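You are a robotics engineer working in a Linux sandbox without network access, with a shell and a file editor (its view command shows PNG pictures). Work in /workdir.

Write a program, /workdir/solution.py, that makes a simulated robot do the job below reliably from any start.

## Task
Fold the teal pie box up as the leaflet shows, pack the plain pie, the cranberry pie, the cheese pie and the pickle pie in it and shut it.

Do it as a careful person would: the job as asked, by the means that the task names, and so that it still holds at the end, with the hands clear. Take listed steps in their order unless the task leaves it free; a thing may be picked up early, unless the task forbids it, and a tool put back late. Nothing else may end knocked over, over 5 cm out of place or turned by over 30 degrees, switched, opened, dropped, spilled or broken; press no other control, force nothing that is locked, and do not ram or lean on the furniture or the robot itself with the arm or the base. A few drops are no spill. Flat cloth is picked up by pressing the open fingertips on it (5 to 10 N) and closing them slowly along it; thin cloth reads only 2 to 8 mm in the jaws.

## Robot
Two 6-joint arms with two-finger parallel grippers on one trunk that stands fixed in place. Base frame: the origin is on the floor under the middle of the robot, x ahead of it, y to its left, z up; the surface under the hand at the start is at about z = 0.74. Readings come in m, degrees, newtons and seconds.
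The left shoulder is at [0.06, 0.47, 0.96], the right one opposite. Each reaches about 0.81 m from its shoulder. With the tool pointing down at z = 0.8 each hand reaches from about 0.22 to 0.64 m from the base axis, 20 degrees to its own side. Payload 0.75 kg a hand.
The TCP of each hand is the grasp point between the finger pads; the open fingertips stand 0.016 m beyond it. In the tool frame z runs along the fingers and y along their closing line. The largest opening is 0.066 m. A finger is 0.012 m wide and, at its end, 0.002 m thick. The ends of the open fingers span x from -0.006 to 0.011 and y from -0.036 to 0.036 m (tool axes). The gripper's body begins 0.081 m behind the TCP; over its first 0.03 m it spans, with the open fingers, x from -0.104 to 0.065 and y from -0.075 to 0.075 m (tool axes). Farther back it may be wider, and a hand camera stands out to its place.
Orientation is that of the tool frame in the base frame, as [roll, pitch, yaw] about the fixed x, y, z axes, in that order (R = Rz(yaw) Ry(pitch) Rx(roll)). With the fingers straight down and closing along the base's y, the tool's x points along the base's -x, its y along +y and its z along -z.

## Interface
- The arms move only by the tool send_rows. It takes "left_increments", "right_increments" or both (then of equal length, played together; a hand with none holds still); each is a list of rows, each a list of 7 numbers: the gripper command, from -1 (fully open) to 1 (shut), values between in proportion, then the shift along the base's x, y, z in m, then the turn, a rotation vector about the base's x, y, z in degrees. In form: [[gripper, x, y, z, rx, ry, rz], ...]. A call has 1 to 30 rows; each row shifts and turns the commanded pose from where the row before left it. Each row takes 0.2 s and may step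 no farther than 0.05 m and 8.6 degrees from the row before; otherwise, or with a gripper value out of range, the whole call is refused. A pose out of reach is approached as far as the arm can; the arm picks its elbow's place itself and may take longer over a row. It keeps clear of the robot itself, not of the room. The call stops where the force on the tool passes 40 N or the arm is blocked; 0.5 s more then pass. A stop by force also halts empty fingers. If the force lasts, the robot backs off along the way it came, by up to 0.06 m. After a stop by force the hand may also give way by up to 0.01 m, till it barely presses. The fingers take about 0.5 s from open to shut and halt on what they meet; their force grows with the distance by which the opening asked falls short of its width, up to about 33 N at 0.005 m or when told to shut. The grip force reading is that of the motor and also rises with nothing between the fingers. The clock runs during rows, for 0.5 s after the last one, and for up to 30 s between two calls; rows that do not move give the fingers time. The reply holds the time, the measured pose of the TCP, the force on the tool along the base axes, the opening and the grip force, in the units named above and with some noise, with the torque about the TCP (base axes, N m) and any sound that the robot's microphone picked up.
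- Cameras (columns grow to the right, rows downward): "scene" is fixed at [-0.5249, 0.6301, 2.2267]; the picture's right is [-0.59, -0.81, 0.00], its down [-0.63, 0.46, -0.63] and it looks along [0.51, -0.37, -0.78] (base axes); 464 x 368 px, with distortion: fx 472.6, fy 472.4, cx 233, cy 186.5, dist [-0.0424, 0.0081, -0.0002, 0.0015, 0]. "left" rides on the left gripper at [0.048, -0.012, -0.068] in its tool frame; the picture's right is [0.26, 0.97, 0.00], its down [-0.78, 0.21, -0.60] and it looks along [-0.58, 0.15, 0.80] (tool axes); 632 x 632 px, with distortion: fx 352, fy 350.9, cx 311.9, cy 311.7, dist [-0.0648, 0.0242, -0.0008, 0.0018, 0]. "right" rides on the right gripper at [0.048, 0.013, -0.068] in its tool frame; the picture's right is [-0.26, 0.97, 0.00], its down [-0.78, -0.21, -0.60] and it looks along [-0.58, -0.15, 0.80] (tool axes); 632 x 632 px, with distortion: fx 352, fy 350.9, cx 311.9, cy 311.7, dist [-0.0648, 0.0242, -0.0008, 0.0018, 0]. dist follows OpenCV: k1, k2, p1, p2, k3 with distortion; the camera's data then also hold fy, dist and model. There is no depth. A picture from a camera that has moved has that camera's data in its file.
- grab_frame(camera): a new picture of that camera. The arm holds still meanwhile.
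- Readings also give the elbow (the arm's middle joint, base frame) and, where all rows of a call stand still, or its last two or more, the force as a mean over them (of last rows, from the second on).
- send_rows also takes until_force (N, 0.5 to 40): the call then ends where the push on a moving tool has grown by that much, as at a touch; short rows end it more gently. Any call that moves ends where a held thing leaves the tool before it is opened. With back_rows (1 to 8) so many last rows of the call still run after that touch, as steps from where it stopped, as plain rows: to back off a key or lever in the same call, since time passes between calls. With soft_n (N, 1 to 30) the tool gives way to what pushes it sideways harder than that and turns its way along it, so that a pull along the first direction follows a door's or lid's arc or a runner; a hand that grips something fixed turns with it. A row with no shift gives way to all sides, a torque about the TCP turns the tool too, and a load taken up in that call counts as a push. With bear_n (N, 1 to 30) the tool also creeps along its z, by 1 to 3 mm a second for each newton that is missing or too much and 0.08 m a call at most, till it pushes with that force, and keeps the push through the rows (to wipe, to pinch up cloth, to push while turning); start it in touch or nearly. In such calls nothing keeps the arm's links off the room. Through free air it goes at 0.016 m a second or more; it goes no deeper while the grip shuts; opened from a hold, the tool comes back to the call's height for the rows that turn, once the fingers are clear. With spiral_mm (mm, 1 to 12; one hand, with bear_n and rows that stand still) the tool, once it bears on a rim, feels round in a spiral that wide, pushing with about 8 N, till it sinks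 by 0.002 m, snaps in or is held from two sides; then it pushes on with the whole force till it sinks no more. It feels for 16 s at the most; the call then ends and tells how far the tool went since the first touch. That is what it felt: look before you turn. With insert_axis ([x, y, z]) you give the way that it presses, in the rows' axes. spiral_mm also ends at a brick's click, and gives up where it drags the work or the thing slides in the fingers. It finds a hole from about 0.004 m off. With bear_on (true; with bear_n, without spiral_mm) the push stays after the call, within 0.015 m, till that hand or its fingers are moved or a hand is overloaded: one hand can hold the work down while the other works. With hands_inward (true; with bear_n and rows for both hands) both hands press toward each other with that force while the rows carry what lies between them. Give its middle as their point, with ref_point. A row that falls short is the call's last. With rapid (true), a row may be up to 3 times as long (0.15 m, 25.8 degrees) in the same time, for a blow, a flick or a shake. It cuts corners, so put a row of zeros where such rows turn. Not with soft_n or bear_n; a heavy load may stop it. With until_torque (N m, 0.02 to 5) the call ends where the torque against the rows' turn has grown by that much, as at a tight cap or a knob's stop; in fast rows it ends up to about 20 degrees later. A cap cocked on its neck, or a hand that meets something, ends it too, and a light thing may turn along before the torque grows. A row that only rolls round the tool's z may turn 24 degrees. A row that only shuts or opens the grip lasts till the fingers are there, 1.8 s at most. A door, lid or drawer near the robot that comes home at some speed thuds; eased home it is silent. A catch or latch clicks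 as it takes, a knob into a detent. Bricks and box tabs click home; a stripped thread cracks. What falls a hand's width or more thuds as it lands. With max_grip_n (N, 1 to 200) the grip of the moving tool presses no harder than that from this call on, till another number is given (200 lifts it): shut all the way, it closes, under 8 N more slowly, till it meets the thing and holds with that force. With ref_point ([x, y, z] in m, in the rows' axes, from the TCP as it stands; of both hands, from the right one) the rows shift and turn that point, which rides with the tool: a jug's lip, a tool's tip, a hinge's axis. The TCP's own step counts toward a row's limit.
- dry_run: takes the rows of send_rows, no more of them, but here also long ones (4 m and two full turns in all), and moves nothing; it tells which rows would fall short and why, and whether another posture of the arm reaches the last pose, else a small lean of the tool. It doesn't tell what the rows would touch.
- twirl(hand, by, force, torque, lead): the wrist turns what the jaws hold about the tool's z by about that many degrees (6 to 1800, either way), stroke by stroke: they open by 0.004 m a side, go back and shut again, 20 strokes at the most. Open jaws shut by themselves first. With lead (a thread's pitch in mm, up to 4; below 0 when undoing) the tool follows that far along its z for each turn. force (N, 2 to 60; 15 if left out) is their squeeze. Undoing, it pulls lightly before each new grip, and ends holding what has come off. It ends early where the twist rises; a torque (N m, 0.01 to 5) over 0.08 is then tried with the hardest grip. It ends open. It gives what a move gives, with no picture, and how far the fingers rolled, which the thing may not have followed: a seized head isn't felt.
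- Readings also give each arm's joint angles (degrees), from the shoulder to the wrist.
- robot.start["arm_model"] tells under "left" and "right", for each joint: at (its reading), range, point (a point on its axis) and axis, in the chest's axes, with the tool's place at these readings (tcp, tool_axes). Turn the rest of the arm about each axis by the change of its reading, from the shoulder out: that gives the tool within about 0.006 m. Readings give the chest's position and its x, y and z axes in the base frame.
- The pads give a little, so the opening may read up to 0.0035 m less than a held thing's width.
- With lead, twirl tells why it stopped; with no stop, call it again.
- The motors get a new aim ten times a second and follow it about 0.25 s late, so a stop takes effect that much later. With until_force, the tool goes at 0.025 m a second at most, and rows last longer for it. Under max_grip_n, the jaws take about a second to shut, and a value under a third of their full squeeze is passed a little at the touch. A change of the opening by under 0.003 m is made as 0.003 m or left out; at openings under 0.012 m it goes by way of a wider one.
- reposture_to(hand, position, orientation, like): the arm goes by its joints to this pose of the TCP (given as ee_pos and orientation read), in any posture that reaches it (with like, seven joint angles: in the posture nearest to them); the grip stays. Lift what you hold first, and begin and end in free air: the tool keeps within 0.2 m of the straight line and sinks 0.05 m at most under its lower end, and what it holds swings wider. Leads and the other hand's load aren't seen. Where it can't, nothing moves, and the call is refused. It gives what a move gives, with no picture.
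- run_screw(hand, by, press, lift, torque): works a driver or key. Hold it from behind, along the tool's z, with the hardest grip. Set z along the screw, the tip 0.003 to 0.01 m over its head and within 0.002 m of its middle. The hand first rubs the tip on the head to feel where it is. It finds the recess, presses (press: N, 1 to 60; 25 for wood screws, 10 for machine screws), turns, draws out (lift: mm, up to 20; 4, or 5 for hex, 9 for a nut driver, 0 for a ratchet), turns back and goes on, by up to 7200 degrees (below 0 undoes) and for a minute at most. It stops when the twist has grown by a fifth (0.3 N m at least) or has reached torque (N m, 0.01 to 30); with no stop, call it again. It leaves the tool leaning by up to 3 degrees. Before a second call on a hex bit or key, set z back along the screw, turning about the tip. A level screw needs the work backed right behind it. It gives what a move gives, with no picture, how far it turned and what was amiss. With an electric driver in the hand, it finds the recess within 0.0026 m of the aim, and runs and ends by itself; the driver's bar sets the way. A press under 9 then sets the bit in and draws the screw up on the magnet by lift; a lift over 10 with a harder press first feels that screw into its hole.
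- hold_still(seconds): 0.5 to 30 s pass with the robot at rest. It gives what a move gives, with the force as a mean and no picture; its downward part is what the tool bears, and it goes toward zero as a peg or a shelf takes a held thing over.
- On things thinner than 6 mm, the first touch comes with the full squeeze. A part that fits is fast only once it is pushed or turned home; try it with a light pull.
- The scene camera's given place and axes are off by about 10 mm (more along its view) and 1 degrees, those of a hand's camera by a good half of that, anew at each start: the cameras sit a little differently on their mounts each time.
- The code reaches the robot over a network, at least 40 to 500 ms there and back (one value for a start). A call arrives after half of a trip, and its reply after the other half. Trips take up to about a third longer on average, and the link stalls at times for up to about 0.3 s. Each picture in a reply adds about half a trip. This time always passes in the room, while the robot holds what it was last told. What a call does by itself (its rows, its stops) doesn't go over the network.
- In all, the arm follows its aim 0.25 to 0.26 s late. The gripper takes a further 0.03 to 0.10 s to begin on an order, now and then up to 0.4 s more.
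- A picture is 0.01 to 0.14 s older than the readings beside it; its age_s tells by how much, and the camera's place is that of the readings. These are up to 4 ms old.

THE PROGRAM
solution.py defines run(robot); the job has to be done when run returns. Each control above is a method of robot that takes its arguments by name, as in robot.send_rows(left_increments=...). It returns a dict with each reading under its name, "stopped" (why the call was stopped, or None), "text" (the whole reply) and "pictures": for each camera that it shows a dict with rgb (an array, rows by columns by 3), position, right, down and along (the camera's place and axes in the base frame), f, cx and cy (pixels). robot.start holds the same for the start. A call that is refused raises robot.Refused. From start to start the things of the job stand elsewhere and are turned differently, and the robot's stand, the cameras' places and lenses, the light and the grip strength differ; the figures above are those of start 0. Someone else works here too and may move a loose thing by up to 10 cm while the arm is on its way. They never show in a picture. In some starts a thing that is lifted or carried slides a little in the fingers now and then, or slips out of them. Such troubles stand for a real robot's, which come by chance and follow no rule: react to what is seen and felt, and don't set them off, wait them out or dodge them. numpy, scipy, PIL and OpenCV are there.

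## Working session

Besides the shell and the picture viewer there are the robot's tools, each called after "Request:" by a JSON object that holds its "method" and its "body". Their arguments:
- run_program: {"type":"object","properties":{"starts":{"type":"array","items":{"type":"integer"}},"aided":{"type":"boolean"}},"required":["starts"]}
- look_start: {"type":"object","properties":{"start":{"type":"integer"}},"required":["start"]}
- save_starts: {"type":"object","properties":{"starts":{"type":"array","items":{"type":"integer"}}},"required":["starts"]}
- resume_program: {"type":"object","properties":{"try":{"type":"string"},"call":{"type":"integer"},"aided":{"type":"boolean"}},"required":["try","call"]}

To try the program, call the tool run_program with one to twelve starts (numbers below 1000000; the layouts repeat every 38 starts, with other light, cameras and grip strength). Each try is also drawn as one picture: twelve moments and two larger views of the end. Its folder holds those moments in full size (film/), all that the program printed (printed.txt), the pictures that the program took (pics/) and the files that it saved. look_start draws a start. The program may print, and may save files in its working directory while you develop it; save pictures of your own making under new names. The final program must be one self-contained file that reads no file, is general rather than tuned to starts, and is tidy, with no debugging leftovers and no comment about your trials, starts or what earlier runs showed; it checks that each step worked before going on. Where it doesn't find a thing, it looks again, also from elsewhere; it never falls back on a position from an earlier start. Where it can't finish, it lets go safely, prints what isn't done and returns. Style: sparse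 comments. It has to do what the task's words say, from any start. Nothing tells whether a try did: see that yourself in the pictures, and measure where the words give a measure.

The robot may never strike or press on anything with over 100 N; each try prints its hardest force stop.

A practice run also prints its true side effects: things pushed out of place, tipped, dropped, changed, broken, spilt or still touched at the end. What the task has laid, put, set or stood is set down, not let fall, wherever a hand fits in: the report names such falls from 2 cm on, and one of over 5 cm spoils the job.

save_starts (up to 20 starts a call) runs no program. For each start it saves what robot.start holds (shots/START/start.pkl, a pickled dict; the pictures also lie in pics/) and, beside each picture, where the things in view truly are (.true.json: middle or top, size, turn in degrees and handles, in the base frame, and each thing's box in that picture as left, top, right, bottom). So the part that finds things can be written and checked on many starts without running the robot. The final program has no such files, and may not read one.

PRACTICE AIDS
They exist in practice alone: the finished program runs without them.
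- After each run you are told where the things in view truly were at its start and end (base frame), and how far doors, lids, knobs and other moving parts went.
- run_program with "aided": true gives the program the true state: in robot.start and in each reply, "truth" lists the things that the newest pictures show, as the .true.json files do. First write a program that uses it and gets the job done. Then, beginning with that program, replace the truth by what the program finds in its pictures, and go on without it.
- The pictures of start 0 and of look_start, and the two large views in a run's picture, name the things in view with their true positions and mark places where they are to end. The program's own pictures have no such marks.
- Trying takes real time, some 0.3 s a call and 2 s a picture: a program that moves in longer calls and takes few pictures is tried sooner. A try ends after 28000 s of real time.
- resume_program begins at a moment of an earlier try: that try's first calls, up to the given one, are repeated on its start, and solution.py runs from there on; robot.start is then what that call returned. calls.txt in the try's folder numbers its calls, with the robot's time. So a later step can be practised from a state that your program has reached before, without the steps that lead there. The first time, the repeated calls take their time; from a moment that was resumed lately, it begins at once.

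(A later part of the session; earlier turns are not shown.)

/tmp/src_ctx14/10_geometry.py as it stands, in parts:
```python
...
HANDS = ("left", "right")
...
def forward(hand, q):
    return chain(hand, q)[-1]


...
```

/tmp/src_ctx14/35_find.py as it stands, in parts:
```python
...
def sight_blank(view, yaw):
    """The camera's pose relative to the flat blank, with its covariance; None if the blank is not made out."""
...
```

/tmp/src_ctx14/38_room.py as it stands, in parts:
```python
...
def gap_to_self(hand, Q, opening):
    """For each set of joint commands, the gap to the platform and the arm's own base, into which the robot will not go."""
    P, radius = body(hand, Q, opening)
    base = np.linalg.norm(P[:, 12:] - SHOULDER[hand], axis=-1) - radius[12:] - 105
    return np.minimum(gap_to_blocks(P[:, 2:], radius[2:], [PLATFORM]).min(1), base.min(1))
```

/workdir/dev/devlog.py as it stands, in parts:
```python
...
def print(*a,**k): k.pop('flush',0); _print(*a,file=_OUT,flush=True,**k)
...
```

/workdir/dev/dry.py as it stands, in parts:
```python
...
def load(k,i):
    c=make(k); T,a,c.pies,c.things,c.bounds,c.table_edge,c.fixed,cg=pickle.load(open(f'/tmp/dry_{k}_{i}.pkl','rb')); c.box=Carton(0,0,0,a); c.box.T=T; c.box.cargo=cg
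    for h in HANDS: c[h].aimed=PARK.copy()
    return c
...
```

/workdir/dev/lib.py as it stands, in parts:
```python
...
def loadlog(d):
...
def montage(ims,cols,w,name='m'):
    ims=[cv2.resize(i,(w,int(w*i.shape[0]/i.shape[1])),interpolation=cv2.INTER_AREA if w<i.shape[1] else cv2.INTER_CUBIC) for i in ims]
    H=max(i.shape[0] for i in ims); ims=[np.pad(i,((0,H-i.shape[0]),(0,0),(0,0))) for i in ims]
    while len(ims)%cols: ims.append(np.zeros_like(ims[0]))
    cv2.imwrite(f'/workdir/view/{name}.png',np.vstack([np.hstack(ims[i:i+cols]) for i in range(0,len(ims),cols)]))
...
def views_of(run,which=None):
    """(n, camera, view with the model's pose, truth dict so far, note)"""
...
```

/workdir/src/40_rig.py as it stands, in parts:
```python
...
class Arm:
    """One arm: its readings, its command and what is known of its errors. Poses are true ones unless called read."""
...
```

```bash
cd /workdir; cat > /tmp/felt.py <<'E'
exec(open('/workdir/dev/lib.py').read())
run,s,a,b=map(int,sys.argv[1:5])
d=_g.glob(f'/workdir/runs/{run:03d}_start{s}')[0]
for e in loadlog(d):
    if not a<=e['n']<=b or 'left_ee_pos' not in e['reply'] or not e['note']: continue
    st=pickle.loads(e['note']['state'])
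    for h in HANDS:
        if h+'_increments' not in e['kw']: continue
        A=Arm(h,e['reply']); x=st['arms'][h]
        rows=np.array(e['kw'][h+'_increments'])
        print(e['n'],h[0],len(rows),'q',A.joints,'cmd-q',x['command']-A.joints,'felt-q',A.felt-A.joints,'self %.1f'%gap_to_self(h,x['command'][None],66)[0], e['reply']['stopped'] or '')
E
python3 /tmp/felt.py 80 60 1 37; grep -n "LIMITS\|def joint_margin" -A3 src/10_geometry.py | head -30
```

```text
4 l 7 q [-64.48  48.63  51.75  12.04  93.25 -75.7 ] cmd-q [ 0.2  -0.37 -0.04  0.39 -0.12  0.09] felt-q [ 0.28 -0.82 -0.29  0.16  0.08  0.07] self 120.8 
6 l 28 q [   3.83   -4.08   94.4   -39.4   105.61 -116.17] cmd-q [ 0.32 -1.41  0.28 -0.57 -0.21 -0.14] felt-q [-0.51 -0.5  -0.2  -0.04  0.23 -0.  ] self 196.9 
7 l 19 q [ -7.63  19.17 132.73 -76.76  55.24 -84.8 ] cmd-q [-0.12  0.07  0.07 -0.21  0.04  0.18] felt-q [-0.05 -0.41 -0.05  0.13  0.04 -0.19] self 83.9 
9 l 19 q [-23.76 -15.71 144.64 -44.83  23.71 -44.34] cmd-q [-0.56 -0.97 -0.04  0.53 -0.43 -0.77] felt-q [-0.06 -0.36 -0.19  0.06  0.08  0.05] self 91.3 
11 l 28 q [-58.19 -21.24 144.07  28.21  36.78  17.18] cmd-q [-0.57 -0.62 -0.53  0.89  0.19 -0.77] felt-q [-0.05 -0.34 -0.41  0.07  0.06  0.19] self 79.6 
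12 l 5 q [-62.05 -21.73 143.98  36.62  38.34  23.06] cmd-q [-0.41 -0.69 -0.49  0.36  0.09 -0.06] felt-q [-0.11 -0.27 -0.31  0.02  0.06  0.24] self 79.7 
13 l 3 q [-62.59 -21.76 144.95  37.07  38.51  22.22] cmd-q [ 0.13 -0.52 -0.48 -0.09 -0.12  0.41] felt-q [ 0.23 -0.14 -0.11 -0.05  0.15  0.02] self 74.8 
14 l 3 q [-62.17 -21.81 144.49  36.2   38.18  23.43] cmd-q [ 0.02 -0.16 -1.    0.38 -0.1  -0.44] felt-q [ 0.15 -0.36 -0.72  0.33 -0.21 -0.16] self 80.2 
16 l 14 q [-43.07  14.2  103.49   3.25  60.47  79.62] cmd-q [ 0.11 -0.15 -1.22  0.11  0.46 -0.15] felt-q [ 0.03 -0.77 -0.77  0.01 -0.27 -0.05] self 159.5 
18 l 13 q [-64.53  31.47  72.95  20.45  69.16 112.69] cmd-q [-0.1  -0.39 -0.82  0.18 -0.1  -0.06] felt-q [-0.5  -1.11 -0.98  0.28 -0.49  0.07] self 139.0 
20 l 28 q [-15.41 -12.15  96.49   4.41  80.74  32.09] cmd-q [-0.05 -1.06  0.    0.18 -0.28 -0.83] felt-q [-0.15 -0.39 -0.12 -0.17  0.28 -0.05] self 224.0 
21 l 10 q [  0.3  -25.25 108.33  -0.45  79.62   0.55] cmd-q [-0.15 -0.51 -0.39  0.25  0.11 -0.73] felt-q [-0.04 -0.2  -0.14 -0.07  0.2  -0.05] self 177.5 
22 l 18 q [  0.32 -25.27 108.35  -0.46  79.62   0.58] cmd-q [-0.32 -0.08 -0.93  0.46  0.28 -0.58] felt-q [ 0.15 -0.25 -0.53  0.09 -0.08 -0.03] self 179.7 
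22 r 18 q [ 53.05  20.36 100.98  25.72  37.45 -37.15] cmd-q [ 0.24  0.01 -1.05  0.01 -0.03  0.11] felt-q [-0.19 -0.81 -0.64  0.19 -0.25  0.21] self 110.6 
23 r 3 q [ 53.16  20.77 101.01  25.26  37.71 -36.69] cmd-q [ 0.13 -0.4  -1.08  0.08  0.05  0.02] felt-q [-0.   -0.88 -0.84  0.23 -0.33 -0.16] self 109.9 
25 r 16 q [ 65.31  39.68  62.88 -10.41  57.1  -73.29] cmd-q [-0.08 -0.27 -1.4   0.44  0.28 -1.16] felt-q [ 0.22 -0.9  -0.61 -0.01 -0.28 -0.14] self 132.8 
27 r 9 q [ 62.38  60.83  35.36  -3.9   45.13 -81.41] cmd-q [-0.36 -0.17 -1.78  0.9   0.07 -0.7 ] felt-q [ 0.14 -1.4  -0.96  0.02 -0.65  0.03] self 141.7 
29 r 17 q [  84.57   47.3    56.69  -44.92   54.36 -115.69] cmd-q [-0.15 -2.13 -1.47  0.97  0.71 -1.64] felt-q [-0.63 -1.31 -0.37 -0.25  0.36 -0.01] self 80.5 
30 r 3 q [  84.13   47.48   54.96  -43.49   54.73 -117.02] cmd-q [-0.01 -0.39 -0.79 -0.07  0.34 -0.31] felt-q [ 0.82 -1.06 -0.8  -0.25 -0.48  0.06] self 67.2 
31 r 3 q [  84.2    47.55   55.84  -43.15   54.91 -117.57] cmd-q [ 0.22 -0.46 -0.63 -0.63  0.16  0.24] felt-q [ 0.04 -0.88 -0.31 -0.01  0.07 -0.09] self 61.7 
32 r 3 q [  84.37   47.56   54.45  -43.75   55.18 -116.97] cmd-q [ 0.05 -1.3  -0.27 -0.2  -0.11  0.  ] felt-q [ 0.25 -1.23 -0.7  -0.41 -0.19 -0.23] self 75.4 
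34 r 28 q [ 67.08  56.96  37.1  -17.09  60.11   6.56] cmd-q [-0.15 -1.76  2.7  -0.26 -2.41  0.46] felt-q [ 0.02 -1.28 -0.78 -0.16 -0.41  0.05] self 126.2 
35 l 3 q [  0.4  -25.17 108.06  -0.49  79.81   0.66] cmd-q [-0.4  -0.19 -0.64  0.49  0.09 -0.66] felt-q [ 0.2  -0.26 -0.55  0.15 -0.1  -0.06] self 179.7 
35 r 3 q [ 67.07  57.1   37.35 -16.76  60.34   6.59] cmd-q [ 0.01 -1.61 -0.86 -0.43 -0.36 -0.03] felt-q [ 0.31 -1.21 -0.75 -0.04 -0.42  0.01] self 136.8 
36 r 28 q [  1.83 -21.53 106.32  -0.13  79.11  -0.91] cmd-q [ 0.85 -1.27 -1.38 -0.34  0.56  0.9 ] felt-q [-0.08 -0.31 -0.24 -0.02  0.26  0.01] self 191.5 
37 r 3 q [ -0.68 -24.64 109.55   0.39  79.69  -1.12] cmd-q [ 0.53 -1.12 -1.6  -0.19  0.38  0.94] felt-q [-0.08 -0.25 -0.23 -0.    0.19  0.04] self 177.0 
154:def joint_margin(q):
155-    """Degrees left before a joint limit or the stretched elbow."""
156-    return min((q - JOINT_LOW).min(), (JOINT_HIGH - q).min(), q[2] - 24.0)
```

```bash
cd /workdir; cat > /tmp/felt2.py <<'E'
exec(open('/workdir/dev/lib.py').read())
rows=[]
for d in sorted(_g.glob('/workdir/runs/07[79]_*')+_g.glob('/workdir/runs/080_*')):
    f=open(d+'/log.pkl','rb')
    while True:
        try: e=pickle.load(f)
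        except EOFError: break
        if 'left_ee_pos' not in e['reply'] or not e['note'] or e['reply']['stopped']: continue
        st=pickle.loads(e['note']['state'])
        for h in HANDS:
            if h+'_increments' not in e['kw']: continue
            A=Arm(h,e['reply']); c=st['arms'][h]['command']; F=A.felt
            rows.append((os.path.basename(d),e['n'],h,np.abs(c-F)[:3].max(),np.linalg.norm((forward(h,c)-forward(h,F))[:3,3]),np.linalg.norm(st['arms'][h]['push']),A.joints[2]))
pickle.dump(rows,open('/tmp/felt2.pkl','wb'))
a=np.array([r[3:] for r in rows])
print(len(a),np.percentile(a[:,0],[50,90,99,99.9]),np.percentile(a[:,1],[50,90,99,99.9]))
for r in sorted(rows,key=lambda r:-r[3])[:25]: print(r[:3],np.array(r[3:]))
print()
for r in sorted(rows,key=lambda r:-r[4])[:25]: print(r[:3],np.array(r[3:]))
E
python3 /tmp/felt2.py
```

```text
23428 [0.58 1.06 1.55 3.88] [ 5.28 11.12 17.62 59.06]
('079_start113', 152, 'right') [ 74.45 601.04   0.    69.33]
('079_start113', 151, 'left') [ 63.73 438.31   0.    68.45]
('079_start113', 147, 'left') [ 6.92 51.82  0.   71.17]
('079_start113', 148, 'right') [ 6.76 62.2   0.   69.36]
('079_start113', 148, 'left') [ 6.76 57.74  0.   71.07]
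('079_start113', 150, 'right') [ 6.64 61.81  0.   69.29]
('079_start113', 145, 'right') [ 6.59 60.13  0.   69.25]
('079_start113', 149, 'right') [ 6.56 60.05  0.   69.29]
('077_start37', 75, 'left') [ 6.56 75.41  0.   60.68]
('079_start113', 144, 'right') [ 6.51 56.33  0.   69.27]
('077_start37', 76, 'left') [ 6.21 67.16  0.   60.66]
('077_start37', 77, 'left') [ 6.06 63.35  0.   60.61]
('079_start113', 141, 'right') [ 6.05 67.03 16.61 69.4 ]
('079_start113', 146, 'left') [ 5.71 49.92  0.   75.77]
('079_start113', 142, 'right') [ 5.57 63.08 16.61 68.81]
('079_start113', 137, 'right') [ 5.54 68.97 16.22 71.59]
('079_start113', 138, 'right') [ 5.5  68.02 16.5  71.42]
('079_start113', 136, 'right') [ 5.38 66.52 16.06 71.53]
('079_start113', 140, 'right') [ 5.34 63.99 16.61 70.15]
('077_start37', 79, 'left') [  5.32  32.15   0.   113.45]
('079_start113', 139, 'right') [ 5.28 63.69 16.61 70.93]
('079_start113', 152, 'left') [ 4.78 38.96  0.   63.91]
('079_start113', 136, 'left') [ 4.03 64.46 23.42 79.39]
('079_start113', 138, 'left') [ 3.93 63.31 23.5  79.22]
('079_start113', 139, 'left') [ 3.82 60.87 23.51 79.23]

('079_start113', 152, 'right') [ 74.45 601.04   0.    69.33]
('079_start113', 151, 'left') [ 63.73 438.31   0.    68.45]
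('077_start37', 75, 'left') [ 6.56 75.41  0.   60.68]
('079_start113', 137, 'right') [ 5.54 68.97 16.22 71.59]
('079_start113', 138, 'right') [ 5.5  68.02 16.5  71.42]
('077_start37', 76, 'left') [ 6.21 67.16  0.   60.66]
('079_start113', 141, 'right') [ 6.05 67.03 16.61 69.4 ]
('079_start113', 136, 'right') [ 5.38 66.52 16.06 71.53]
('079_start113', 142, 'left') [ 3.68 65.07 23.36 79.18]
('079_start113', 136, 'left') [ 4.03 64.46 23.42 79.39]
('079_start113', 140, 'right') [ 5.34 63.99 16.61 70.15]
('079_start113', 139, 'right') [ 5.28 63.69 16.61 70.93]
('077_start37', 77, 'left') [ 6.06 63.35  0.   60.61]
('079_start113', 138, 'left') [ 3.93 63.31 23.5  79.22]
('079_start113', 142, 'right') [ 5.57 63.08 16.61 68.81]
('079_start113', 141, 'left') [ 3.71 62.99 23.44 79.21]
('079_start113', 144, 'left') [ 3.21 62.2  22.   78.56]
('079_start113', 148, 'right') [ 6.76 62.2   0.   69.36]
('079_start113', 137, 'left') [ 3.71 62.01 23.45 79.36]
('079_start113', 150, 'right') [ 6.64 61.81  0.   69.29]
('079_start113', 140, 'left') [ 3.69 60.98 23.48 79.23]
('079_start113', 139, 'left') [ 3.82 60.87 23.51 79.23]
('079_start113', 145, 'right') [ 6.59 60.13  0.   69.25]
('079_start113', 149, 'right') [ 6.56 60.05  0.   69.29]
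('079_start113', 148, 'left') [ 6.76 57.74  0.   71.07]
```

```bash
cd /workdir; cat > /tmp/felt3.py <<'E'
import pickle,numpy as np
np.set_printoptions(precision=1,suppress=True)
rows=pickle.load(open('/tmp/felt2.pkl','rb'))
rows=[r for r in rows if not (r[0]=='079_start113' and r[1]>=136) and not (r[0]=='077_start37' and 75<=r[1]<=80)]
for r in sorted(rows,key=lambda r:-r[3])[:15]: print(r[:3],np.array(r[3:]))
print()
for r in sorted(rows,key=lambda r:-r[4])[:15]: print(r[:3],np.array(r[3:]))
E
python3 /tmp/felt3.py; cat src/55_watch.py src/60_stroke.py
```

```text
('080_start60', 34, 'right') [ 3.5 15.8  0.  37.1]
('077_start37', 84, 'right') [  3.3  13.4   0.  111.5]
('080_start47', 119, 'left') [ 3.  12.8  0.  40.1]
('080_start54', 114, 'right') [ 2.9 16.4  0.  36.7]
('080_start47', 118, 'left') [ 2.9  7.1  0.  41.5]
('077_start37', 74, 'left') [ 2.9 40.2  3.  60.1]
('077_start11', 181, 'left') [ 2.7 12.9 22.  48.9]
('077_start37', 83, 'right') [ 2.7 17.5  0.  91. ]
('077_start18', 588, 'right') [ 2.5  7.3  0.  72.1]
('077_start23', 489, 'right') [ 2.4 11.4  0.  70.8]
('079_start38', 120, 'right') [ 2.4 32.5 16.2 70. ]
('077_start11', 190, 'left') [ 2.4 11.2 22.2 48.4]
('077_start36', 349, 'right') [ 2.4 15.9  0.  74.1]
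('080_start44', 589, 'right') [ 2.3 12.1  0.  48. ]
('077_start11', 188, 'left') [ 2.3 11.4 22.2 48.4]

('077_start37', 74, 'left') [ 2.9 40.2  3.  60.1]
('079_start38', 120, 'right') [ 2.4 32.5 16.2 70. ]
('080_start55', 129, 'right') [ 1.5 30.  16.5 63. ]
('080_start54', 159, 'right') [ 2.1 27.9 17.1 78.3]
('077_start11', 165, 'right') [ 1.7 25.8 17.6 80.5]
('079_start42', 133, 'right') [ 1.7 25.5 16.6 70.3]
('080_start93', 116, 'right') [ 1.5 25.5 16.6 68.9]
('079_start42', 132, 'right') [ 1.6 24.7 16.6 71.6]
('079_start60', 683, 'right') [ 1.4 24.2  0.  51.5]
('079_start62', 117, 'right') [ 1.4 23.8 16.6 82.3]
('080_start48', 29, 'right') [ 1.6 23.6  0.  44.2]
('079_start60', 41, 'right') [ 1.4 23.5  0.  40.8]
('079_start46', 13, 'left') [ 1.8 23.3  0.  41.3]
('080_start93', 117, 'right') [ 1.4 23.3 16.6 67.6]
('079_start62', 118, 'right') [ 1.3 23.2 16.6 81.3]
# ---------------------------------------------------------------- keeping an eye on the carton

class Watcher(Cell):
    """Follows the carton's place and shape with the hands' cameras."""

    def __init__(self, robot):
        super().__init__(robot)
        self.wary, self.fixed = True, set()

    def carton_view(self, view):
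        for top in [*self.pies.values(), *(self.box.at(*top) for top in self.box.cargo if self.box.angles["lid"] < 60)]:
            view.hide(top + PIE_RIMS, 4)
        return view

    def observe(self, hand, view=None):
        """Corrects the carton's place from where the hand stands."""
        slack = {name: 2.5 for name, angle in self.box.angles.items() if abs(angle) > 1 and name not in self.fixed}
        box, _, info = fit_carton([self.carton_view(view or self.look(hand))], self.box, (1.0, 0.2), (8.0, 4.0), slack, WIDE_SEARCH)
        if info["hits"] > 25 and info["share"] > 0.4:
            self.box = box
        elif info["free"] > 50 and self.wary:
            raise Astray("the carton is not where it was")

    def insight(self, hand, q, doubts):
        """How much a picture from the joint angles q would tell about each doubtful crease and about the carton's place."""
        arm, view = self[hand], copy.copy(self.last_views[hand])
        view.T, view.hidden = arm.pose_at(q) @ arm.mount, np.zeros_like(view.hidden)
        for finger in (-1, 1):
            view.hide(apply(arm.pose_at(q), finger_points(MAX_OPEN, (finger,))), 5)
        self[self.other(hand)].cover(view, False)
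        frames = self.box.frames()
        P, u, n, owner, free = visible_edges(self.carton_view(view), view.T, np.array(list(frames.values())))
        told, weight = [], np.where(free, 1.0, 0.15)
        for crease in doubts:
            turn = frames[crease] @ about(vec(*PANELS[crease][1], 0), PANELS[crease][2]) @ inv(frames[crease])
            shift = ((view.project(apply(turn, P)) - u) * n).sum(1).clip(-1, 1)
            told.append((weight * shift ** 2)[owner == NAMES.index(crease)].sum())
        return np.array(told + [weight[~MOVED_BY[owner][:, [CREASES.index(c) for c in doubts]].any(1)].sum() / 10])

    def inspect(self, hand, doubts, least=1):
        """Measures the carton from good viewpoints; doubts gives the range in which to seek the angle of each crease."""
        doubts = {crease: span for crease, span in doubts.items() if crease not in self.fixed}
        target = np.mean([self.box.point(name, *OUTLINES[NAMES.index(name)].mean(0)) for name in (*doubts, "floor")], 0)
        distance = 300 if {"lid", "flap"} & set(doubts) or not doubts else 240
        options = [(q, self.insight(hand, q, doubts))
                   for q in self.vantages(hand, target, distance, lambda sights: 3 * (sights[:, 2] + 0.8) ** 2, 12)]
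        views, told, box, info = [], 0.5, self.box, {"share": 0}
        while options and len(views) < 3:
            q, gain = options.pop(int(np.argmax([np.log(told + gain).mean() - np.abs(q - self[hand].aimed).max() / 250
                                                 for q, gain in options])))
            self.go(hand, q, MAX_OPEN)
            views.append(self.carton_view(self.look(hand)))
            told = told + gain
            box, info = make_out(views, self.box, doubts)
            if len(views) >= least and info["share"] > 0.6 and \
                    all(info["crease_hits"][c] >= 8 and info["angle_sd"][c] < 2 for c in doubts):
                break
        if info["share"] < 0.45:
            raise Astray("the carton was not made out")
        self.box = box
# ---------------------------------------------------------------- planning strokes

# The tool's pose, its opening, the force it gives, the carton's shape and the way in which the pushed panel goes.
Stop = namedtuple("Stop", "T opening push box way", defaults=[Z])
Plan = namedtuple("Plan", "cost hand finger stops hold")  # stops(box) gives the stroke; hold is the other hand's pose on the box
Course = namedtuple("Course", "hand stops joints told cost")
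HOLDS = np.array([rot(Z * spin) @ rot(Y * tilt) @ aim(-Z, X) for spin in range(0, 360, 15) for tilt in range(-36, 37, 9)])
HOLD_FORCE, HOLD_READING, DRAG_FORCE, ARMS_APART = 22.0, 30.0, 12.0, 20.0


def standing(R, opening, finger, p):
    """The tool's pose with the lowest corner of a finger (or, for 0, the point between the two) at p."""
    points = finger_points(opening, (finger,) if finger else (-1, 1)) @ R.T
    t = R @ (fingertip(opening, finger) - X * TIP_WIDTH / 2 * np.clip(5 * R[2, 0], -1, 1))
    return pose(p - vec(t[0], t[1], points[:, 2].min()), R)


def touching(box, name, u, v, R, opening, finger, gap=0.0):
    """The tool's pose with a fingertip over the point (u, v) of a panel, so that the finger just meets its outer face."""
    F = box.frames()[name]
    T = pose(apply(F, vec(u, v, 0)) - R @ fingertip(opening, finger), R)
    P = apply(inv(F) @ T, finger_points(opening, (finger,) if finger else (-1, 1), FINE_HULL))
    lines = EDGE_LINES[NAMES.index(name)]
    over = (P[:, :2] @ lines[:, :2].T + lines[:, 2] < 0.3).all(1)
    return pose(-F[:3, 2] * (P[over, 2].max(initial=0) + CARD / 2 + gap)) @ T


def shifted(T, d):
    return pose(d) @ T


def grasp_at(p, along, flip):
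    """The tool's pose in the flat blank, closing across the card with its fingertips at p; finger flip is on the inner face."""
    return pose(p, np.stack([np.cross(flip * Z, along), flip * Z, along], 1)) @ pose(-fingertip(0))


def backed(stop, distance):
    return stop._replace(T=stop.T @ pose(-Z * distance))


def on_the_way(box, target, density=1):
    count = density * (4 + int(np.linalg.norm(rotvec(target @ inv(box.T))) / 12))
    return [box.moved(blend(box.T, target, t)) for t in np.linspace(0, 1, count)]


def drag_stops(box, target, hold):
    """The open fingertips, pressed on the flat blank, drag it to a place."""
    way, force = on_the_way(box, target), DRAG_FORCE * (0.3 * unit((target - box.T)[:3, 3]) - Z)

    def stop(shape, height, push=NO_FORCE):
        return Stop(shifted(shape.T @ hold, Z * height), MAX_OPEN, push, shape)

    return [stop(box, 45), stop(box, 0), stop(box, 0, -Z * DRAG_FORCE)] + [stop(shape, 0, force) for shape in way] + \
        [stop(way[-1], height) for height in (0, 12, 45)]


def side_grasps(stops, s, places, *more):
    """Strokes (cost, finger, stops) in which the fingers take a standing side from above."""
    def stroke(v, lean, flip):
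        grasp = grasp_at(vec(s * 107, v, 0), rot(Z * lean) @ X * -s, flip)

        def stop(shape, opening, height=0.0, push=NO_FORCE):
            return Stop(shifted(shape.frames()["side" + SIGN[s]] @ grasp, Z * height), opening, push, shape)

        def whole(box):
            held = stops(stop, box, s, *more)
            return [stop(box, 26, 45), stop(box, 26), stop(box, 0), *held, stop(held[-1].box, 26), stop(held[-1].box, 26, 45)]

        return whole

    return [(abs(v - places[0]) / 150 + (lean / 70) ** 2, 0, stroke(v, lean, flip)) for v in places for lean in range(-48, 49, 12) for flip in (-1, 1)]


def shove_stops(stop, box, _, target):
    """The carton is set down in another pose."""
    way = on_the_way(box, target)
    return [stop(shape, 0, 3) for shape in way] + [stop(way[-1], 0)]


def tip_stops(stop, box, s):
    """The carton is tipped up on its other side, then set down and borne on."""
    down = box.bent({"side" + SIGN[s]: 92})
    return [stop(box.moved(box.T @ about(-s * 100 * X, -s * 10 * Y)), 0), stop(down, 0), stop(down, 0, push=-10 * Z), stop(down, 0)]


def counter(push):
    """What the holding hand gives while the other one pushes."""
    return -Z * HOLD_FORCE - 0.5 * push * [1, 1, 0]


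def arms_gap(hand, Q, mate, others):
    """The least gap between two arms that go through lists of joint angles in step."""
    (P, radius), (O, _) = body(hand, Q, MAX_OPEN), body(mate, others, MAX_OPEN)
    return (np.linalg.norm(P[:, COARSE, None] - O[:, None, COARSE], axis=-1) - radius[COARSE, None] - radius[COARSE]).min()


class Planner(Watcher):
    """Chooses how the hands stand for a stroke, and plays it."""

    def __init__(self, robot):
        super().__init__(robot)
        self.holding, self.in_vain, self.last_way = {}, [], None

    def reachable(self, hand, points, cost, opening=0.0, finger=0, orientations=ORIENTATIONS):
        """(cost, orientation) for those tool orientations with which a fingertip gets to all the points."""
        R = orientations[np.isfinite(cost)]
        T = poses(np.array(points)[:, None] - R @ fingertip(opening, finger), R)
        room = ease(inverses(hand, T) - self[hand].errors[:6]).min(0)
        bulk = np.einsum("...ij,kj->...ki", T[..., :3, :3], BALL_CENTRE[ON_HAND]) + T[..., None, :3, 3]
        free = gap_to_blocks(bulk, BALL_RADIUS[ON_HAND], self.fixtures).min((0, 2)) > 5
        cost = cost[np.isfinite(cost)] + 6 / np.maximum(room, 1)
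        return [(k, r) for k, r, ok in zip(cost, R, free & (room > 2)) if ok]

    def joints_along(self, hand, stops):
        Q = inverses(hand, np.array([s.T for s in stops]))
        smooth = np.abs(np.diff(Q, axis=0)).max(initial=0) < 90
        return Q if smooth and ease(Q - self[hand].error_at(Q[len(Q) // 2])).min() > 2 else None

    def room_along(self, hand, Q, stops, touched):
        """The least gap, beyond what is needed, between the arm and all that it is not to touch on its way."""
        least, n = np.inf, len(BALLS) - 2
        for q, stop in zip(Q, stops):
            P, radius = body(hand, q, stop.opening)
            P, radius = P[0, 2:], radius[2:]
            least = min(least, gap_to_blocks(P, radius, self.fixtures).min() - 7, (P[:n, 2] - radius[:n]).min() - TABLE - 6,
                        gap_to_blocks(P[:n], radius[:n], panel_blocks(stop.box)).min() - 5,
                        gap_to_blocks(P[n:], 0, panel_blocks(stop.box, touched)).min() - 3,
                        P[P[:, 2] < TABLE + 1.5, 0].min(initial=np.inf) - self.table_edge)
            if least < 0:
                break
        return least

    def hold_options(self, hand, spots, target=None):
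        """Ways to press the carton on the table with both open fingertips, best first, as (cost, pose in the box frame)."""
        options = []
        for k, spot in spots:
            points = [self.box.at(*spot, CARD), self.box.at(*spot, 50)] + ([] if target is None else [apply(target, vec(*spot, CARD))])
            options += [(c, inv(self.box.T) @ standing(R, MAX_OPEN, 0, points[0]))
                        for c, R in self.reachable(hand, points, k + 0.3 * (1 + HOLDS[:, 2, 2]), MAX_OPEN, 0, HOLDS)]
        options.sort(key=lambda o: o[0])
        now = self.holding.get(hand)
        if now is not None:
            options[:0] = [(k / 2, now) for k, spot in spots if np.linalg.norm(apply(now, fingertip(0))[:2] - spot) < 8][:1]
        return options

    def course(self, hand, stops, touched, finger=0):
        """The true joint angles and the commands along a stroke, with a cost for how tight it is; None if it does not fit."""
        Q = self.joints_along(hand, stops)
        room = -1 if Q is None else self.room_along(hand, Q, stops, touched)
        head = room >= 0 and min(headroom(s.box) for s in stops) - min(headroom(self.box) - 16, 0)
        if room < 0 or head < 0:
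            return None
        told = self[hand].commands(Q, [s.push for s in stops], finger)
        if gap_to_self(hand, told, max(s.opening for s in stops)).min() < 7 or ease(told).min() < 0:
            return None
        twist = max(abs(np.cross(s.T[:3, 3] - SHOULDER[hand], s.push)[2]) for s in stops) / 1000 / STIFFNESS[0] / MOST_STRAIN
        return Course(hand, stops, Q, told, 2 / (room + 2) + 4 / max(ease(Q).min(), 2) + 3 * max(twist - 0.85, 0) + max(16 - head, 0) / 12)

    def fitting(self, hand, options, touched, tries):
        """Of the strokes (cost, finger, stops), best first, those that fit and differ from each other, each with its course."""
        tried = []
        for cost, finger, make in sorted(options, key=lambda o: o[0])[:8 * tries]:
            if len(tried) >= tries:
                return
            stops = make(self.box)
            T = stops[len(stops) // 2].T
            if all(np.abs((T - other)[:3] / [0.2, 0.2, 0.2, 20]).max() >= 1 for other in tried):
                course = self.course(hand, stops, touched, finger)
                if course:
                    tried.append(T)
                    again = sum((hand, finger) == way[:2] and np.linalg.norm(rotvec(stops[0].T @ way[2])) < 20 for way in self.in_vain)
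                    yield Plan(cost + course.cost + 0.7 * again, hand, finger, make, None), course

    def holder_for(self, course, holds):
        """The first of the holds (costs, poses, joints, bodies) that keeps clear of the working arm and of the raised panels."""
        mate, stops = self[self.other(course.hand)], course.stops
        P, radius = body(course.hand, course.joints, MAX_OPEN)
        few = np.linspace(0, len(P) - 1, 4).astype(int)
        raised = list({T.round(1).tobytes(): (T, half) for s in stops for T, half in panel_blocks(s.box, s.box.lying())}.values())
        costs, poses_, joints, bodies = holds
        index = np.flatnonzero(gap_between(bodies[:, BULKY], radius[BULKY], P[few][:, BULKY].reshape(-1, 3),
                                           np.tile(radius[BULKY], 4)).min(1) > ARMS_APART)
        for chunk in np.array_split(index, len(index) // 25 + 1):
            chunk = chunk[gap_between(bodies[chunk][:, COARSE], radius[COARSE], P[:, COARSE].reshape(-1, 3),
                                      np.tile(radius[COARSE], len(P))).min(1, initial=np.inf) > ARMS_APART]
            for i in chunk[gap_to_blocks(bodies[chunk], radius, raised).min(1, initial=np.inf) > 8][:4]:
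                told = mate.commands(joints[[i] * len(stops[::2])], [counter(s.push) for s in stops[::2]])
                if gap_to_self(mate.hand, told, MAX_OPEN).min() > 7 and ease(told).min() > 0 and \
                        arms_gap(course.hand, course.told[::2], mate.hand, told) > 2:
                    return costs[i], poses_[i]
        return np.inf, None

    def holds(self, hand, spots):
        """The ways to hold the carton that keep clear of the room, as arrays of costs, poses, joints and bodies."""
        found, n = self.hold_options(hand, spots), len(BALLS)
        costs, poses_ = np.array([k for k, _ in found]), [T for _, T in found]
        joints = inverses(hand, self.box.T @ np.array(poses_).reshape(-1, 4, 4)) if found else np.zeros((0, 6))
        bodies, radius = body(hand, joints, MAX_OPEN)
        fits = np.flatnonzero((gap_to_blocks(bodies[:, 2:], radius[2:], self.fixtures).min(1) > 8) &
                              ((bodies[:, :n, 2] - radius[:n]).min(1) > TABLE + 8))
        return costs[fits], [poses_[i] for i in fits], joints[fits], bodies[fits]

    def choose(self, hand, options, touched, spots=None, tries=14, beat=np.inf):
        """The best of the strokes (cost, finger, stops) that fits, with a place for the other hand to hold the carton."""
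        holds, best = None, None
        for plan, course in self.fitting(hand, [o for o in options if o[0] < beat], touched, tries):
            if plan.cost - course.cost >= beat + 0.7 * len(self.in_vain):
                break
            if spots and plan.cost < beat:
                holds = holds or self.holds(self.other(hand), spots)
                extra, hold = self.holder_for(course, holds)
                plan = plan._replace(cost=plan.cost + extra, hold=hold)
            if plan.cost < beat:
                best, beat = plan, plan.cost
        return best

    def apart(self, one, other):
        """Whether the arms keep clear of each other wherever in their strokes they are."""
        P, Q = (inverses(plan.hand, np.array([stop.T for stop in plan.stops(self.box)[::2]])) for plan in (one, other))
        return arms_gap(one.hand, np.repeat(P, len(Q), 0), other.hand, np.tile(Q, (len(P), 1))) > ARMS_APART

    def best_of(self, groups):
        """The best plan over groups of (hand, options, touched, spots); None if there is none."""
        best = None
        for group in sorted((g for g in groups if g[1]), key=lambda g: min(o[0] for o in g[1])):
            best = self.choose(*group, beat=best.cost if best else np.inf) or best
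        return best

    def let_go(self, hand):
        if self.holding.pop(hand, None) is not None:
            self.posted.discard(hand)
            self.move(hand, [self[hand].T, shifted(self[hand].T, Z * 12), shifted(self[hand].T, Z * 45)], step=8)

    def arrange(self, goals):
        """Brings one or both hands to (pose, opening) through free air, getting the other arm out of the way if need be."""
        joints = {h: self[h].joints_for(T) for h, (T, _) in goals.items()}
        order = list(goals)
        if len(order) == 2 and self.clearance(order[0], joints[order[0]], blocks=[])[0] < 25:
            order.reverse()
        for hand in order:
            mate = self.other(hand)
            if mate not in self.posted and self.clearance(hand, joints[hand], blocks=[], table=False)[0] < 4:
                self.park(mate)
            self.go(hand, joints[hand], goals[hand][1], margin=20)
            self.posted.add(hand)

    def press_down(self, hand, hold):
        T = self.box.T @ hold
        self[hand].finger = 0
        self.move(hand, [shifted(T, Z * 8), T, (T, -Z * HOLD_FORCE)], step=6)
        self[hand].brace(HOLD_READING)
        self.holding[hand] = hold

    def take_up(self, plan):
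        """Sets the holding hand down and brings the working hand to the start of its stroke."""
        hand, mate, first = plan.hand, self.other(plan.hand), plan.stops(self.box)[0]
        self.let_go(hand)
        if plan.hold is None or plan.hold is not self.holding.get(mate):
            self.let_go(mate)
        if plan.hold is not None and mate not in self.holding:
            self.arrange({mate: (shifted(self.box.T @ plan.hold, Z * 45), MAX_OPEN), hand: (first.T, first.opening)})
            self.observe(mate)
            self.press_down(mate, plan.hold)
        else:
            self.arrange({hand: (first.T, first.opening)})
        self[hand].finger, self.last_way = plan.finger, (hand, plan.finger, inv(first.T))

    def begin(self, plan):
        """Gets ready for a stroke, looks where the carton is and returns the stops."""
        self.take_up(plan)
        self.observe(plan.hand)
        return plan.stops(self.box)

    def stroke(self, hand, stops, step=5.0, turn=3.0, **options):
        """Plays the stops, while a holding hand pushes back."""
        track, start = [], None
        for stop in stops:
            track += self.track(hand, [(stop.T, stop.push)], stop.opening, step, turn, start)
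            start = track[-1]
        tracks, mate = {hand: track}, self[self.other(hand)]
        if mate.hand in self.holding:
            tracks[mate.hand] = [(mate.aimed, mate.grip, counter(push)) for _, _, push in track]
        self.play(tracks, **options)
        if mate.hand in self.holding:
            if np.linalg.norm(mate.lag) > 14:
                raise Astray("the holding hand slipped")
            if np.linalg.norm(mate.force) > 35:
                mate.brace(mate.force[2] - 3)

    def duet(self, stops, step=5.0, turn=3.0):
        """Plays equally long lists of stops on both hands in step."""
        tracks = {hand: [] for hand in stops}
        for both in zip(*stops.values()):
            parts = [self.track(hand, [(stop.T, stop.push)], stop.opening, step, turn, track[-1] if track else None)
                     for (hand, track), stop in zip(tracks.items(), both)]
            count = max(map(len, parts))
            for track, part in zip(tracks.values(), parts):
                track += [part[(k * len(part)) // count] for k in range(count)]
        self.play(tracks)

    def drive(self, hand, stops, step=4.0, follow=False):
        """Pushes through the stops, aiming farther or less far as the finger lags or leads. False if it slipped off."""
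        arm, extra, deeper = self[hand], 0.0, 0.0
        for stop in stops:
            across = unit(stop.push - (stop.push @ stop.way) * stop.way) * follow
            self.stroke(hand, [stop._replace(T=shifted(stop.T, extra * stop.way + deeper * across))], step=step)
            lag = arm.lag - extra * stop.way
            if lag @ stop.way < -22 or np.linalg.norm(lag) > 26:
                return False
            give = arm.give(stop.way)
            extra = np.clip(extra + 0.7 * lag @ stop.way, -give * max(stop.push @ stop.way, 0), min(7 * give + 4, 24))
            deeper = np.clip(deeper - 0.8 * lag @ across, -4, 10)
        return True

    def pause(self, seconds):
        for part in np.diff(np.r_[np.arange(0, seconds, 30), seconds]):
            self.take(self.robot.hold_still(seconds=max(float(part), 0.5)))

    def back_off(self, hand, near=12.0):
        """If the hand is near anything, it lets go and draws back along the fingers, or more steeply where it has to."""
        arm, self.posted = self[hand], set(self.holding)
        if hand in self.holding:
            self.let_go(hand)
        elif self.clearance(hand, arm.joints, arm.opening, panel_blocks(self.box))[0] < near:
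            opening = min(arm.opening + 18, MAX_OPEN) if arm.opening > arm.grip + 1 else arm.grip
            ends = [shifted(arm.T, unit(up * Z - arm.T[:3, 2]) * length) for length in (50, 30) for up in (0, 0.6, 3)]
            Q = np.array([arm.joints_for(T, arm.joints) for T in ends])
            room = np.minimum(self.clearance(hand, Q, opening, self.fixtures), [3 * joint_margin(q) for q in Q])
            self.stroke(hand, [Stop(T, opening, NO_FORCE, None) for T in [arm.T] * 3 + [ends[np.minimum(room, 6).argmax()]]])

    def play_plan(self, plan, peak=0, seconds=0):
        """Plays a stroke, waiting for the fingers where they open or shut, and holds the stop with the index peak."""
        stops = self.begin(plan)
        for part in (stops[:peak + 1], stops[peak + 1:]):
            batch = []
            for stop in part:
                if abs(stop.opening - (batch[-1].opening if batch else self[plan.hand].grip)) > 18:
                    self.stroke(plan.hand, batch + [stop] * 3, step=6, turn=4)
                    batch = []
                else:
                    batch.append(stop)
            if batch:
                self.stroke(plan.hand, batch, step=6, turn=4)
            self.pause(seconds)
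            seconds = 0
        self.box = stops[-1].box
        return plan.hand

    def upright_sides(self):
        return [s for s in SIGN if self.box.angles["side" + SIGN[s]] > 70]

    def leeway(self, box):
        """How far a carton lies within each bound: off the other things, on the table and, where it stands up, off the platform."""
        P = box.outline()
        gaps = [gap_to_blocks(P, 12, [thing]).min() for thing in self.bounds + [pie_block(top) for top in self.pies.values()]]
        return vec(*gaps, min(box.T[0, 3], P[:, 0].mean() + 20) - self.table_edge - 50, min(headroom(box) - 18, 100))

    def free_slide(self, box, target):
        if self.leeway(box.moved(target)).min() < 0:
            return False
        least = np.minimum(self.leeway(box) - 2, -5)
        return all((self.leeway(shape) >= least).all() for shape in on_the_way(box, target, 3)[1:-1])

    def places(self, spots):
        """Poses to which the carton can be brought, those nearest to one of the spots (x, y, yaw) first."""
        here, scale = vec(*self.box.T[:2, 3], self.box.yaw), vec(35, 55, 10)
        if cos(here[2]) < 0:
            spots = [(x, -y, 180 - yaw) for x, y, yaw in spots]
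        yaws = np.arange(-32, 33, 8.0) + 180 * (cos(here[2]) < 0) if self.upright_sides() else here[2:]
        grid = lattice(np.arange(280, 501, 5.0), np.arange(-200, 261, 20.0), yaws)

        def apart(a, b):
            return np.linalg.norm(np.c_[(a - b)[:, :2], wrap((a - b)[:, 2])] / scale, axis=1)

        tried = here[None]
        for place in grid[np.argsort(np.min([apart(grid, spot) for spot in spots], 0) + 0.1 * apart(grid, here))]:
            if apart(tried, place).min() > 0.75 and self.free_slide(self.box, Carton(*place).T):
                tried = np.vstack([tried, place])
                yield self.box.moved(Carton(*place).T)

    def plan_slide(self, target):
        """A plan to bring the carton to a pose: by a side if one is up, else by dragging it."""
        if self.upright_sides():
            return self.best_of([(hand, side_grasps(shove_stops, s, (30, 0, -30, 55), target), ["side" + SIGN[s]], None, 9)
                                 for s in self.upright_sides() for hand in HANDS])
        spots = [(abs(x) / 150 + abs(y - 45) / 150, vec(x, y)) for x in (-30, 0, 30) for y in (45, 0, 80, -45)]
        return self.best_of([(hand, [(k, 0, lambda box, hold=hold: drag_stops(box, target, hold)) for k, hold in self.hold_options(hand, spots, target)],
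                              self.box.lying(), None, 8) for hand in HANDS])

    def slide_box(self, target):
        """Brings the carton to a pose. False if neither hand can."""
        plan = self.plan_slide(target)
        if plan:
            for hand in HANDS:
                self.let_go(hand)
            self.park(self.other(plan.hand))
            self.inspect(self.play_plan(plan), {})
        return plan is not None

    def ways_round(self):
        """Lists of poses by way of which the carton can be turned, where it has room, till its lid points to the left."""
        start = self.box.yaw % 360
        ways = product((0, 360), (0, -40, 40), lattice(np.arange(300, 481, 15.0), np.arange(60, 341, 20.0)))
        for end, pivot, spot in sorted(ways, key=lambda way: np.linalg.norm(way[2] - (385, 150)) + abs(way[1])):
            legs = [Carton(*spot, yaw).T @ pose(-Y * pivot) for yaw in np.linspace(start, end, 2 + int(abs(end - start) / 70))]
            if all(self.leeway(self.box.moved(T)).min() >= 6 for T in legs[1:]) and \
                    all(self.free_slide(self.box.moved(A), B) for A, B in zip([self.box.T] + legs, legs)):
                yield legs

    def turn_round(self):
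        """Turns a carton that lies the other way round, if it can be done; the arms get at it better then."""
        here = self.box
        for legs in islice(self.ways_round(), 12 * (cos(here.yaw) < 0.7)):
            for T in legs:
                if not self.plan_slide(T):
                    self.box = here
                    break
                self.box = here.moved(T)
            else:
                self.box = here
                return all(map(self.slide_box, legs))

    def situate(self, planner, spots, good):
        """A plan for a stroke. Where the best one costs more than good, the carton is first brought to a better place."""
        plan = planner()
        for slack in (0.35, 0.8, np.inf):
            if plan and plan.cost < good + slack:
                return plan
            here, better, bar = self.box, [], plan.cost - 0.35 if plan else np.inf
            for count, self.box in enumerate(list(islice(self.places(spots), 40))):
                trial = planner()
                if trial and trial.cost < bar:
                    better, bar = [self.box.T] + better, trial.cost
                if min(bar, plan.cost if plan else np.inf) < good + 0.08 * count:
                    break
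            self.box = here
            if not any(map(self.slide_box, better)):
                break
            plan = planner()
        if plan is None:
            raise Astray("no way to reach the carton")
        return plan
```

```bash
cd /workdir; python3 dev/p.py 79 60 | head -20; cat src/35_find.py
```

```text
#### 079_start60
64 == the side- wall is not up
64 SLIDE to [290,120] 159
65 PLAN 0.37 l+0 at [-1,44,19]
76 SEE l [327,147] 161 || box=327,145,160
76 PLAN 2.12 l-1 at [-120,-5,20] hold [14,7]
99 drive True lag -3,0,-4 side-=35 box=326,144,160
104 SEE l [324,144] 161 side-=15/13 fear-=0/0 bear-=-1/0 || box=325,143,160
104 PLAN 2.31 r+1 at [-120,70,24] hold [41,42]
127 peak side-=140 bear-=-12 box=325,142,160 lag -6,-1,1
132 SEE r [322,142] 160 side-=87/88 fear-=-16/nan bear-=-14/-15 || box=324,142,159
132 == the side+ wall is not up
132 SLIDE to [350,120] 148
135 PLAN 0.37 l+0 at [-89,27,38]
143 SEE l [346,121] 149 || side-=87 fear-=-15 box=349,119,148
143 PLAN 2.30 l+1 at [121,-9,19] hold [-10,0]
154 ! stopped in row 3 (left hand): the force on the tool passed its limit at 43 N 
154 RECOVER Astray: stopped in row 3 (left hand): the force on the tool passed its limit at 43 N 
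167 SEE l [348,118] 148 side+=-0/0 fear+=0/0 bear+=0/0 || box=348,117,148
167 PLAN 2.94 l-1 at [120,-57,21] hold [-10,-22]
# ---------------------------------------------------------------- finding the fingers and the blank

TIP_X, TIP_Z, TIP_WIDTH, TIP_THICK, MAX_OPEN = 3.1, 16.0, 9.6, 2.6, 66.0
NOMINAL_MOUNT = {"left": pose((47.3, -12.7, -67.6), rot((-31.15, -23.98, 72.44))),
                 "right": pose((47.3, 12.6, -67.2), rot((-25.66, -33.37, 100.8)))}
MOUNT_SD = vec(4.0, 4.0, 5.5, 0.4, 0.4, 0.4)


def _finger_lines():
    a, b = TIP_X - TIP_WIDTH / 2, TIP_X + TIP_WIDTH / 2
    lines = ((vec(b, 35.35, TIP_Z), vec(0.206, 0.425, -1), np.arange(2, 36, 2.0)),
             (vec(a, 32.73, TIP_Z), vec(-0.362, 0.101, -1), np.arange(2, 50, 2.0)),
             (vec(a, 32.73, TIP_Z), X, np.arange(1.5, 8.6, 0.5)))
    both = [((p + d * k) * [1, s, 1], d * [1, s, 1]) for s in (-1, 1) for p, d, ks in lines for k in ks]
    return np.array([p for p, _ in both]), np.array([d for _, d in both])


FINGER_POINTS, FINGER_WAYS = _finger_lines()


def mounted(hand, d):
    return pose(NOMINAL_MOUNT[hand][:3, 3] + d[:3], rot(d[3:]) @ NOMINAL_MOUNT[hand][:3, :3])


def fit_mount(hand, views):
    """The camera's offset on its hand from the outline of the open fingers, with its information matrix."""
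    P = FINGER_POINTS
    core = np.c_[P[:, 0] * 0 + TIP_X, np.sign(P[:, 1]) * (34 + (18 - P[:, 2]) * 0.25), P[:, 2] - 2]
    darkest = np.max([v.grey for v in views], 0)
    view = views[0]

    def outline(d):
        T = mounted(hand, d)
        u = view.project(P, T)
        n = unit(view.project(P + 0.1 * FINGER_WAYS, T) - u)[:, ::-1] * [1, -1]
        return u, n * np.sign(((u - view.project(core, T)) * n).sum(1))[:, None]

    shade, n = np.log(cv2.GaussianBlur(darkest, (0, 0), 2.5) + 10), outline(np.zeros(6))[1]
    steps = np.arange(-16, 16.1, 1.0)
    shifts = np.stack(np.meshgrid(steps, steps, steps[::2]), -1).reshape(-1, 3)
    u = view.project(P[::3] - shifts[:, None], NOMINAL_MOUNT[hand])
    contrast = np.minimum(sample(shade, u + 3 * n[::3]) - sample(shade, u - 3 * n[::3]), 0.8).mean(1)
    d = np.r_[shifts[contrast.argmax()], 0, 0, 0]
    for reach in (8, 5, 3, 3):
        u, n = outline(d)
        k = np.arange(-reach - 4, reach + 4.01, 0.5)
        g = sample(darkest, u[:, None] + n[:, None] * k[None, :, None])
        rise = (g[:, 9:-7] - g[:, 7:-9]) * (g[:, :-16] < 0.6 * g[:, 16:])
        peak = rise * (rise > 0.6 * rise.max(1, keepdims=True))
        offset = (peak * k[8:-8]).sum(1) / (peak.sum(1) + 1e-6)
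        found = (rise.max(1) > 8) & view.inside(u, 10)
        J = np.stack([((outline(d + 0.01 * e)[0] - u) * n).sum(1) / 0.01 for e in np.eye(6)], 1)
        step, scale = np.zeros(6), 0.15 * reach
        for _ in range(4):
            w = found / (1 + ((offset - J @ step) / scale) ** 2) / (3 * scale) ** 2
            H = J.T @ (J * w[:, None]) + np.diag(MOUNT_SD ** -2.0)
            step = np.linalg.solve(H, J.T @ (w * offset) - d / MOUNT_SD ** 2)
        d = d + step
    if (found & (np.abs(offset - J @ step) < 0.7)).mean() < 0.6:
        return np.zeros(6), np.diag(MOUNT_SD ** -2.0)
    return d, np.linalg.inv(np.linalg.inv(H) + np.diag(vec(0.2, 0.2, 0.4, 0.05, 0.05, 0.05) ** 2))


CELL = 5.0
GRID = np.stack(np.meshgrid(np.arange(-50, 850, CELL), np.arange(-500, 750, CELL), [TABLE + CARD], indexing="ij"), -1)[:, :, 0]


def table_map(view):
    """The table seen from above: 1 where it is teal, -1 where it is bare, 0 where the picture does not tell."""
    u = view.project(GRID)
    seen = view.inside(u) & ((GRID - view.T[:3, 3]) @ view.T[:3, 2] > 30)
    return seen * sample(view.card, u)


def near_edge(view):
    """The least x at which a picture shows the table."""
    seen = (table_map(view)[:, 50:170] != 0).mean(1)
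    near = GRID[:, 0, 0] < 380
    return GRID[near & (seen < 0.4 * seen.max()), 0, 0].max(initial=0) + 2 * CELL


def blank_guess(evidence, yaws):
    """The flat blank where it best matches a table map."""
    half, found = 76, []
    for yaw in yaws:
        shape = np.zeros((2 * half + 1,) * 2, np.uint8)
        for outline in OUTLINES:
            corners = (outline - [0, 80]) @ rot(Z * yaw)[:2, :2].T / CELL + half
            cv2.fillPoly(shape, [np.round(corners[:, ::-1] * 8).astype(np.int32)], 1, shift=3)
        kernel = 2.0 * shape - cv2.dilate(shape, np.ones((9, 9), np.uint8))
        score = cv2.filter2D(evidence, -1, kernel.astype(np.float32), borderType=cv2.BORDER_CONSTANT)
        i = np.unravel_index(score.argmax(), score.shape)
        found.append((score[i], *(GRID[i] - rot(Z * yaw) @ vec(0, 80, 0))[:2], yaw))
    return Carton(*max(found)[1:])


WIDE_SEARCH = (44, 34, 24, 16, 10, 6, 4, 3, 3)


def sight_blank(view, yaw):
    """The camera's pose relative to the flat blank, with its covariance; None if the blank is not made out."""
    view, T, best = copy.copy(view), view.T, {"share": 0}
    for tilt in sorted(lattice(*[(0, -7.0, 7.0)] * 2, (0, -20.0, 20.0)), key=lambda d: np.linalg.norm(d / [7, 7, 25])):
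        view.T = pose(T[:3, 3] + Z * tilt[2], rot(tilt * [1, 1, 0]) @ T[:3, :3])
        guess = blank_guess(table_map(view), yaw + np.arange(-16, 17, 4.0))
        carton, (camera,), info = fit_carton([view], guess, (15.0, 5.0), (0.01, 0.01), reaches=WIDE_SEARCH)
        if info["hits"] > 70 and info["share"] > best["share"]:
            best = info | {"relative": inv(carton.T) @ camera}
        if best["share"] > 0.85:
            break
    return (best["relative"], best["cov"][-6:, -6:]) if best["share"] > 0.7 else None
```

```bash
cd /workdir; cat > /tmp/sight.py <<'E'
exec(open('/workdir/dev/lib.py').read())
run,s,b=map(int,sys.argv[1:4])
d=_g.glob(f'/workdir/runs/{run:03d}_start{s}')[0]
ims=[]
for n,h,v,truth,note in views_of(d):
    if n>b: break
    if h=='scene': ims.append(v.rgb[...,::-1].copy()); continue
    st=pickle.loads(note['state']); box=st.get('box')
    if box is None: continue
    seen=sight_blank(v,box.yaw) if not isinstance(box,dict) else None
    print(n,h,seen is not None, getattr(box,'yaw',None))
    im=v.rgb[...,::-1].copy(); cv2.putText(im,f'{n} {seen is not None}',(5,620),0,1.2,(0,255,255),2); ims.append(im)
montage(ims,8,240)
E
python3 /tmp/sight.py 79 60 63 2>&1 | tail -40
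```

```text
Traceback (most recent call last):
  File "/tmp/sight.py", line 10, in <module>
    seen=sight_blank(v,box.yaw) if not isinstance(box,dict) else None
                       ^^^^^^^
AttributeError: 'tuple' object has no attribute 'yaw'
```

```bash
cd /workdir; cat dev/off.py; sed -i 's/seen=sight_blank(v,box.yaw) if not isinstance(box,dict) else None/yaw=atan(box[0][1,0],box[0][0,0]); seen=sight_blank(v,yaw)/; s/getattr(box,.yaw.,None)/yaw/' /tmp/sight.py; python3 /tmp/sight.py 79 60 63 2>&1 | tail -40
```

```text
"""offline planning test: loads a checkpoint without a robot"""
exec(open('/workdir/dev/lib.py').read())
import base64,time
_p=print
def offline(ck):
    global RESUME,print
    r,name=ck.split(':'); d=_g.glob(f'/workdir/runs/{r if "_" in r else "%03d_*"%int(r)}')[0]
    if name.isdigit():
        L=open(d+'/log.pkl','rb')
        while (e:=pickle.load(L))['n']!=int(name): pass
        b=e['note']['state']
    else: b=open(d+f'/ck_{name}.pkl','rb').read()
    RESUME=base64.b64encode(b).decode(); os.chdir('/tmp')
    exec(open('/workdir/dev/devlog.py').read(),globals()); exec(open('/workdir/dev/exp/util.py').read(),globals()); print=_p
    class R: start=dict(pickle.load(open(f'/workdir/shots/27/start.pkl','rb')),clock=0); Refused=Exception
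    c=begin(R(),Dev); c.last_views={h:View(R.start['pictures'][h]) for h in HANDS}; return c
8 left True 160.0
11 left True 160.0
13 left True 160.0
18 left True 160.0
20 left True 160.0
22 left True 160.0
26 right True 160.0
31 right True 160.0
33 right True 160.0
38 right True 160.0
44 right True 160.0
47 right True 160.0
51 left True 159.18567672509997
59 right False 159.18567672509997
```

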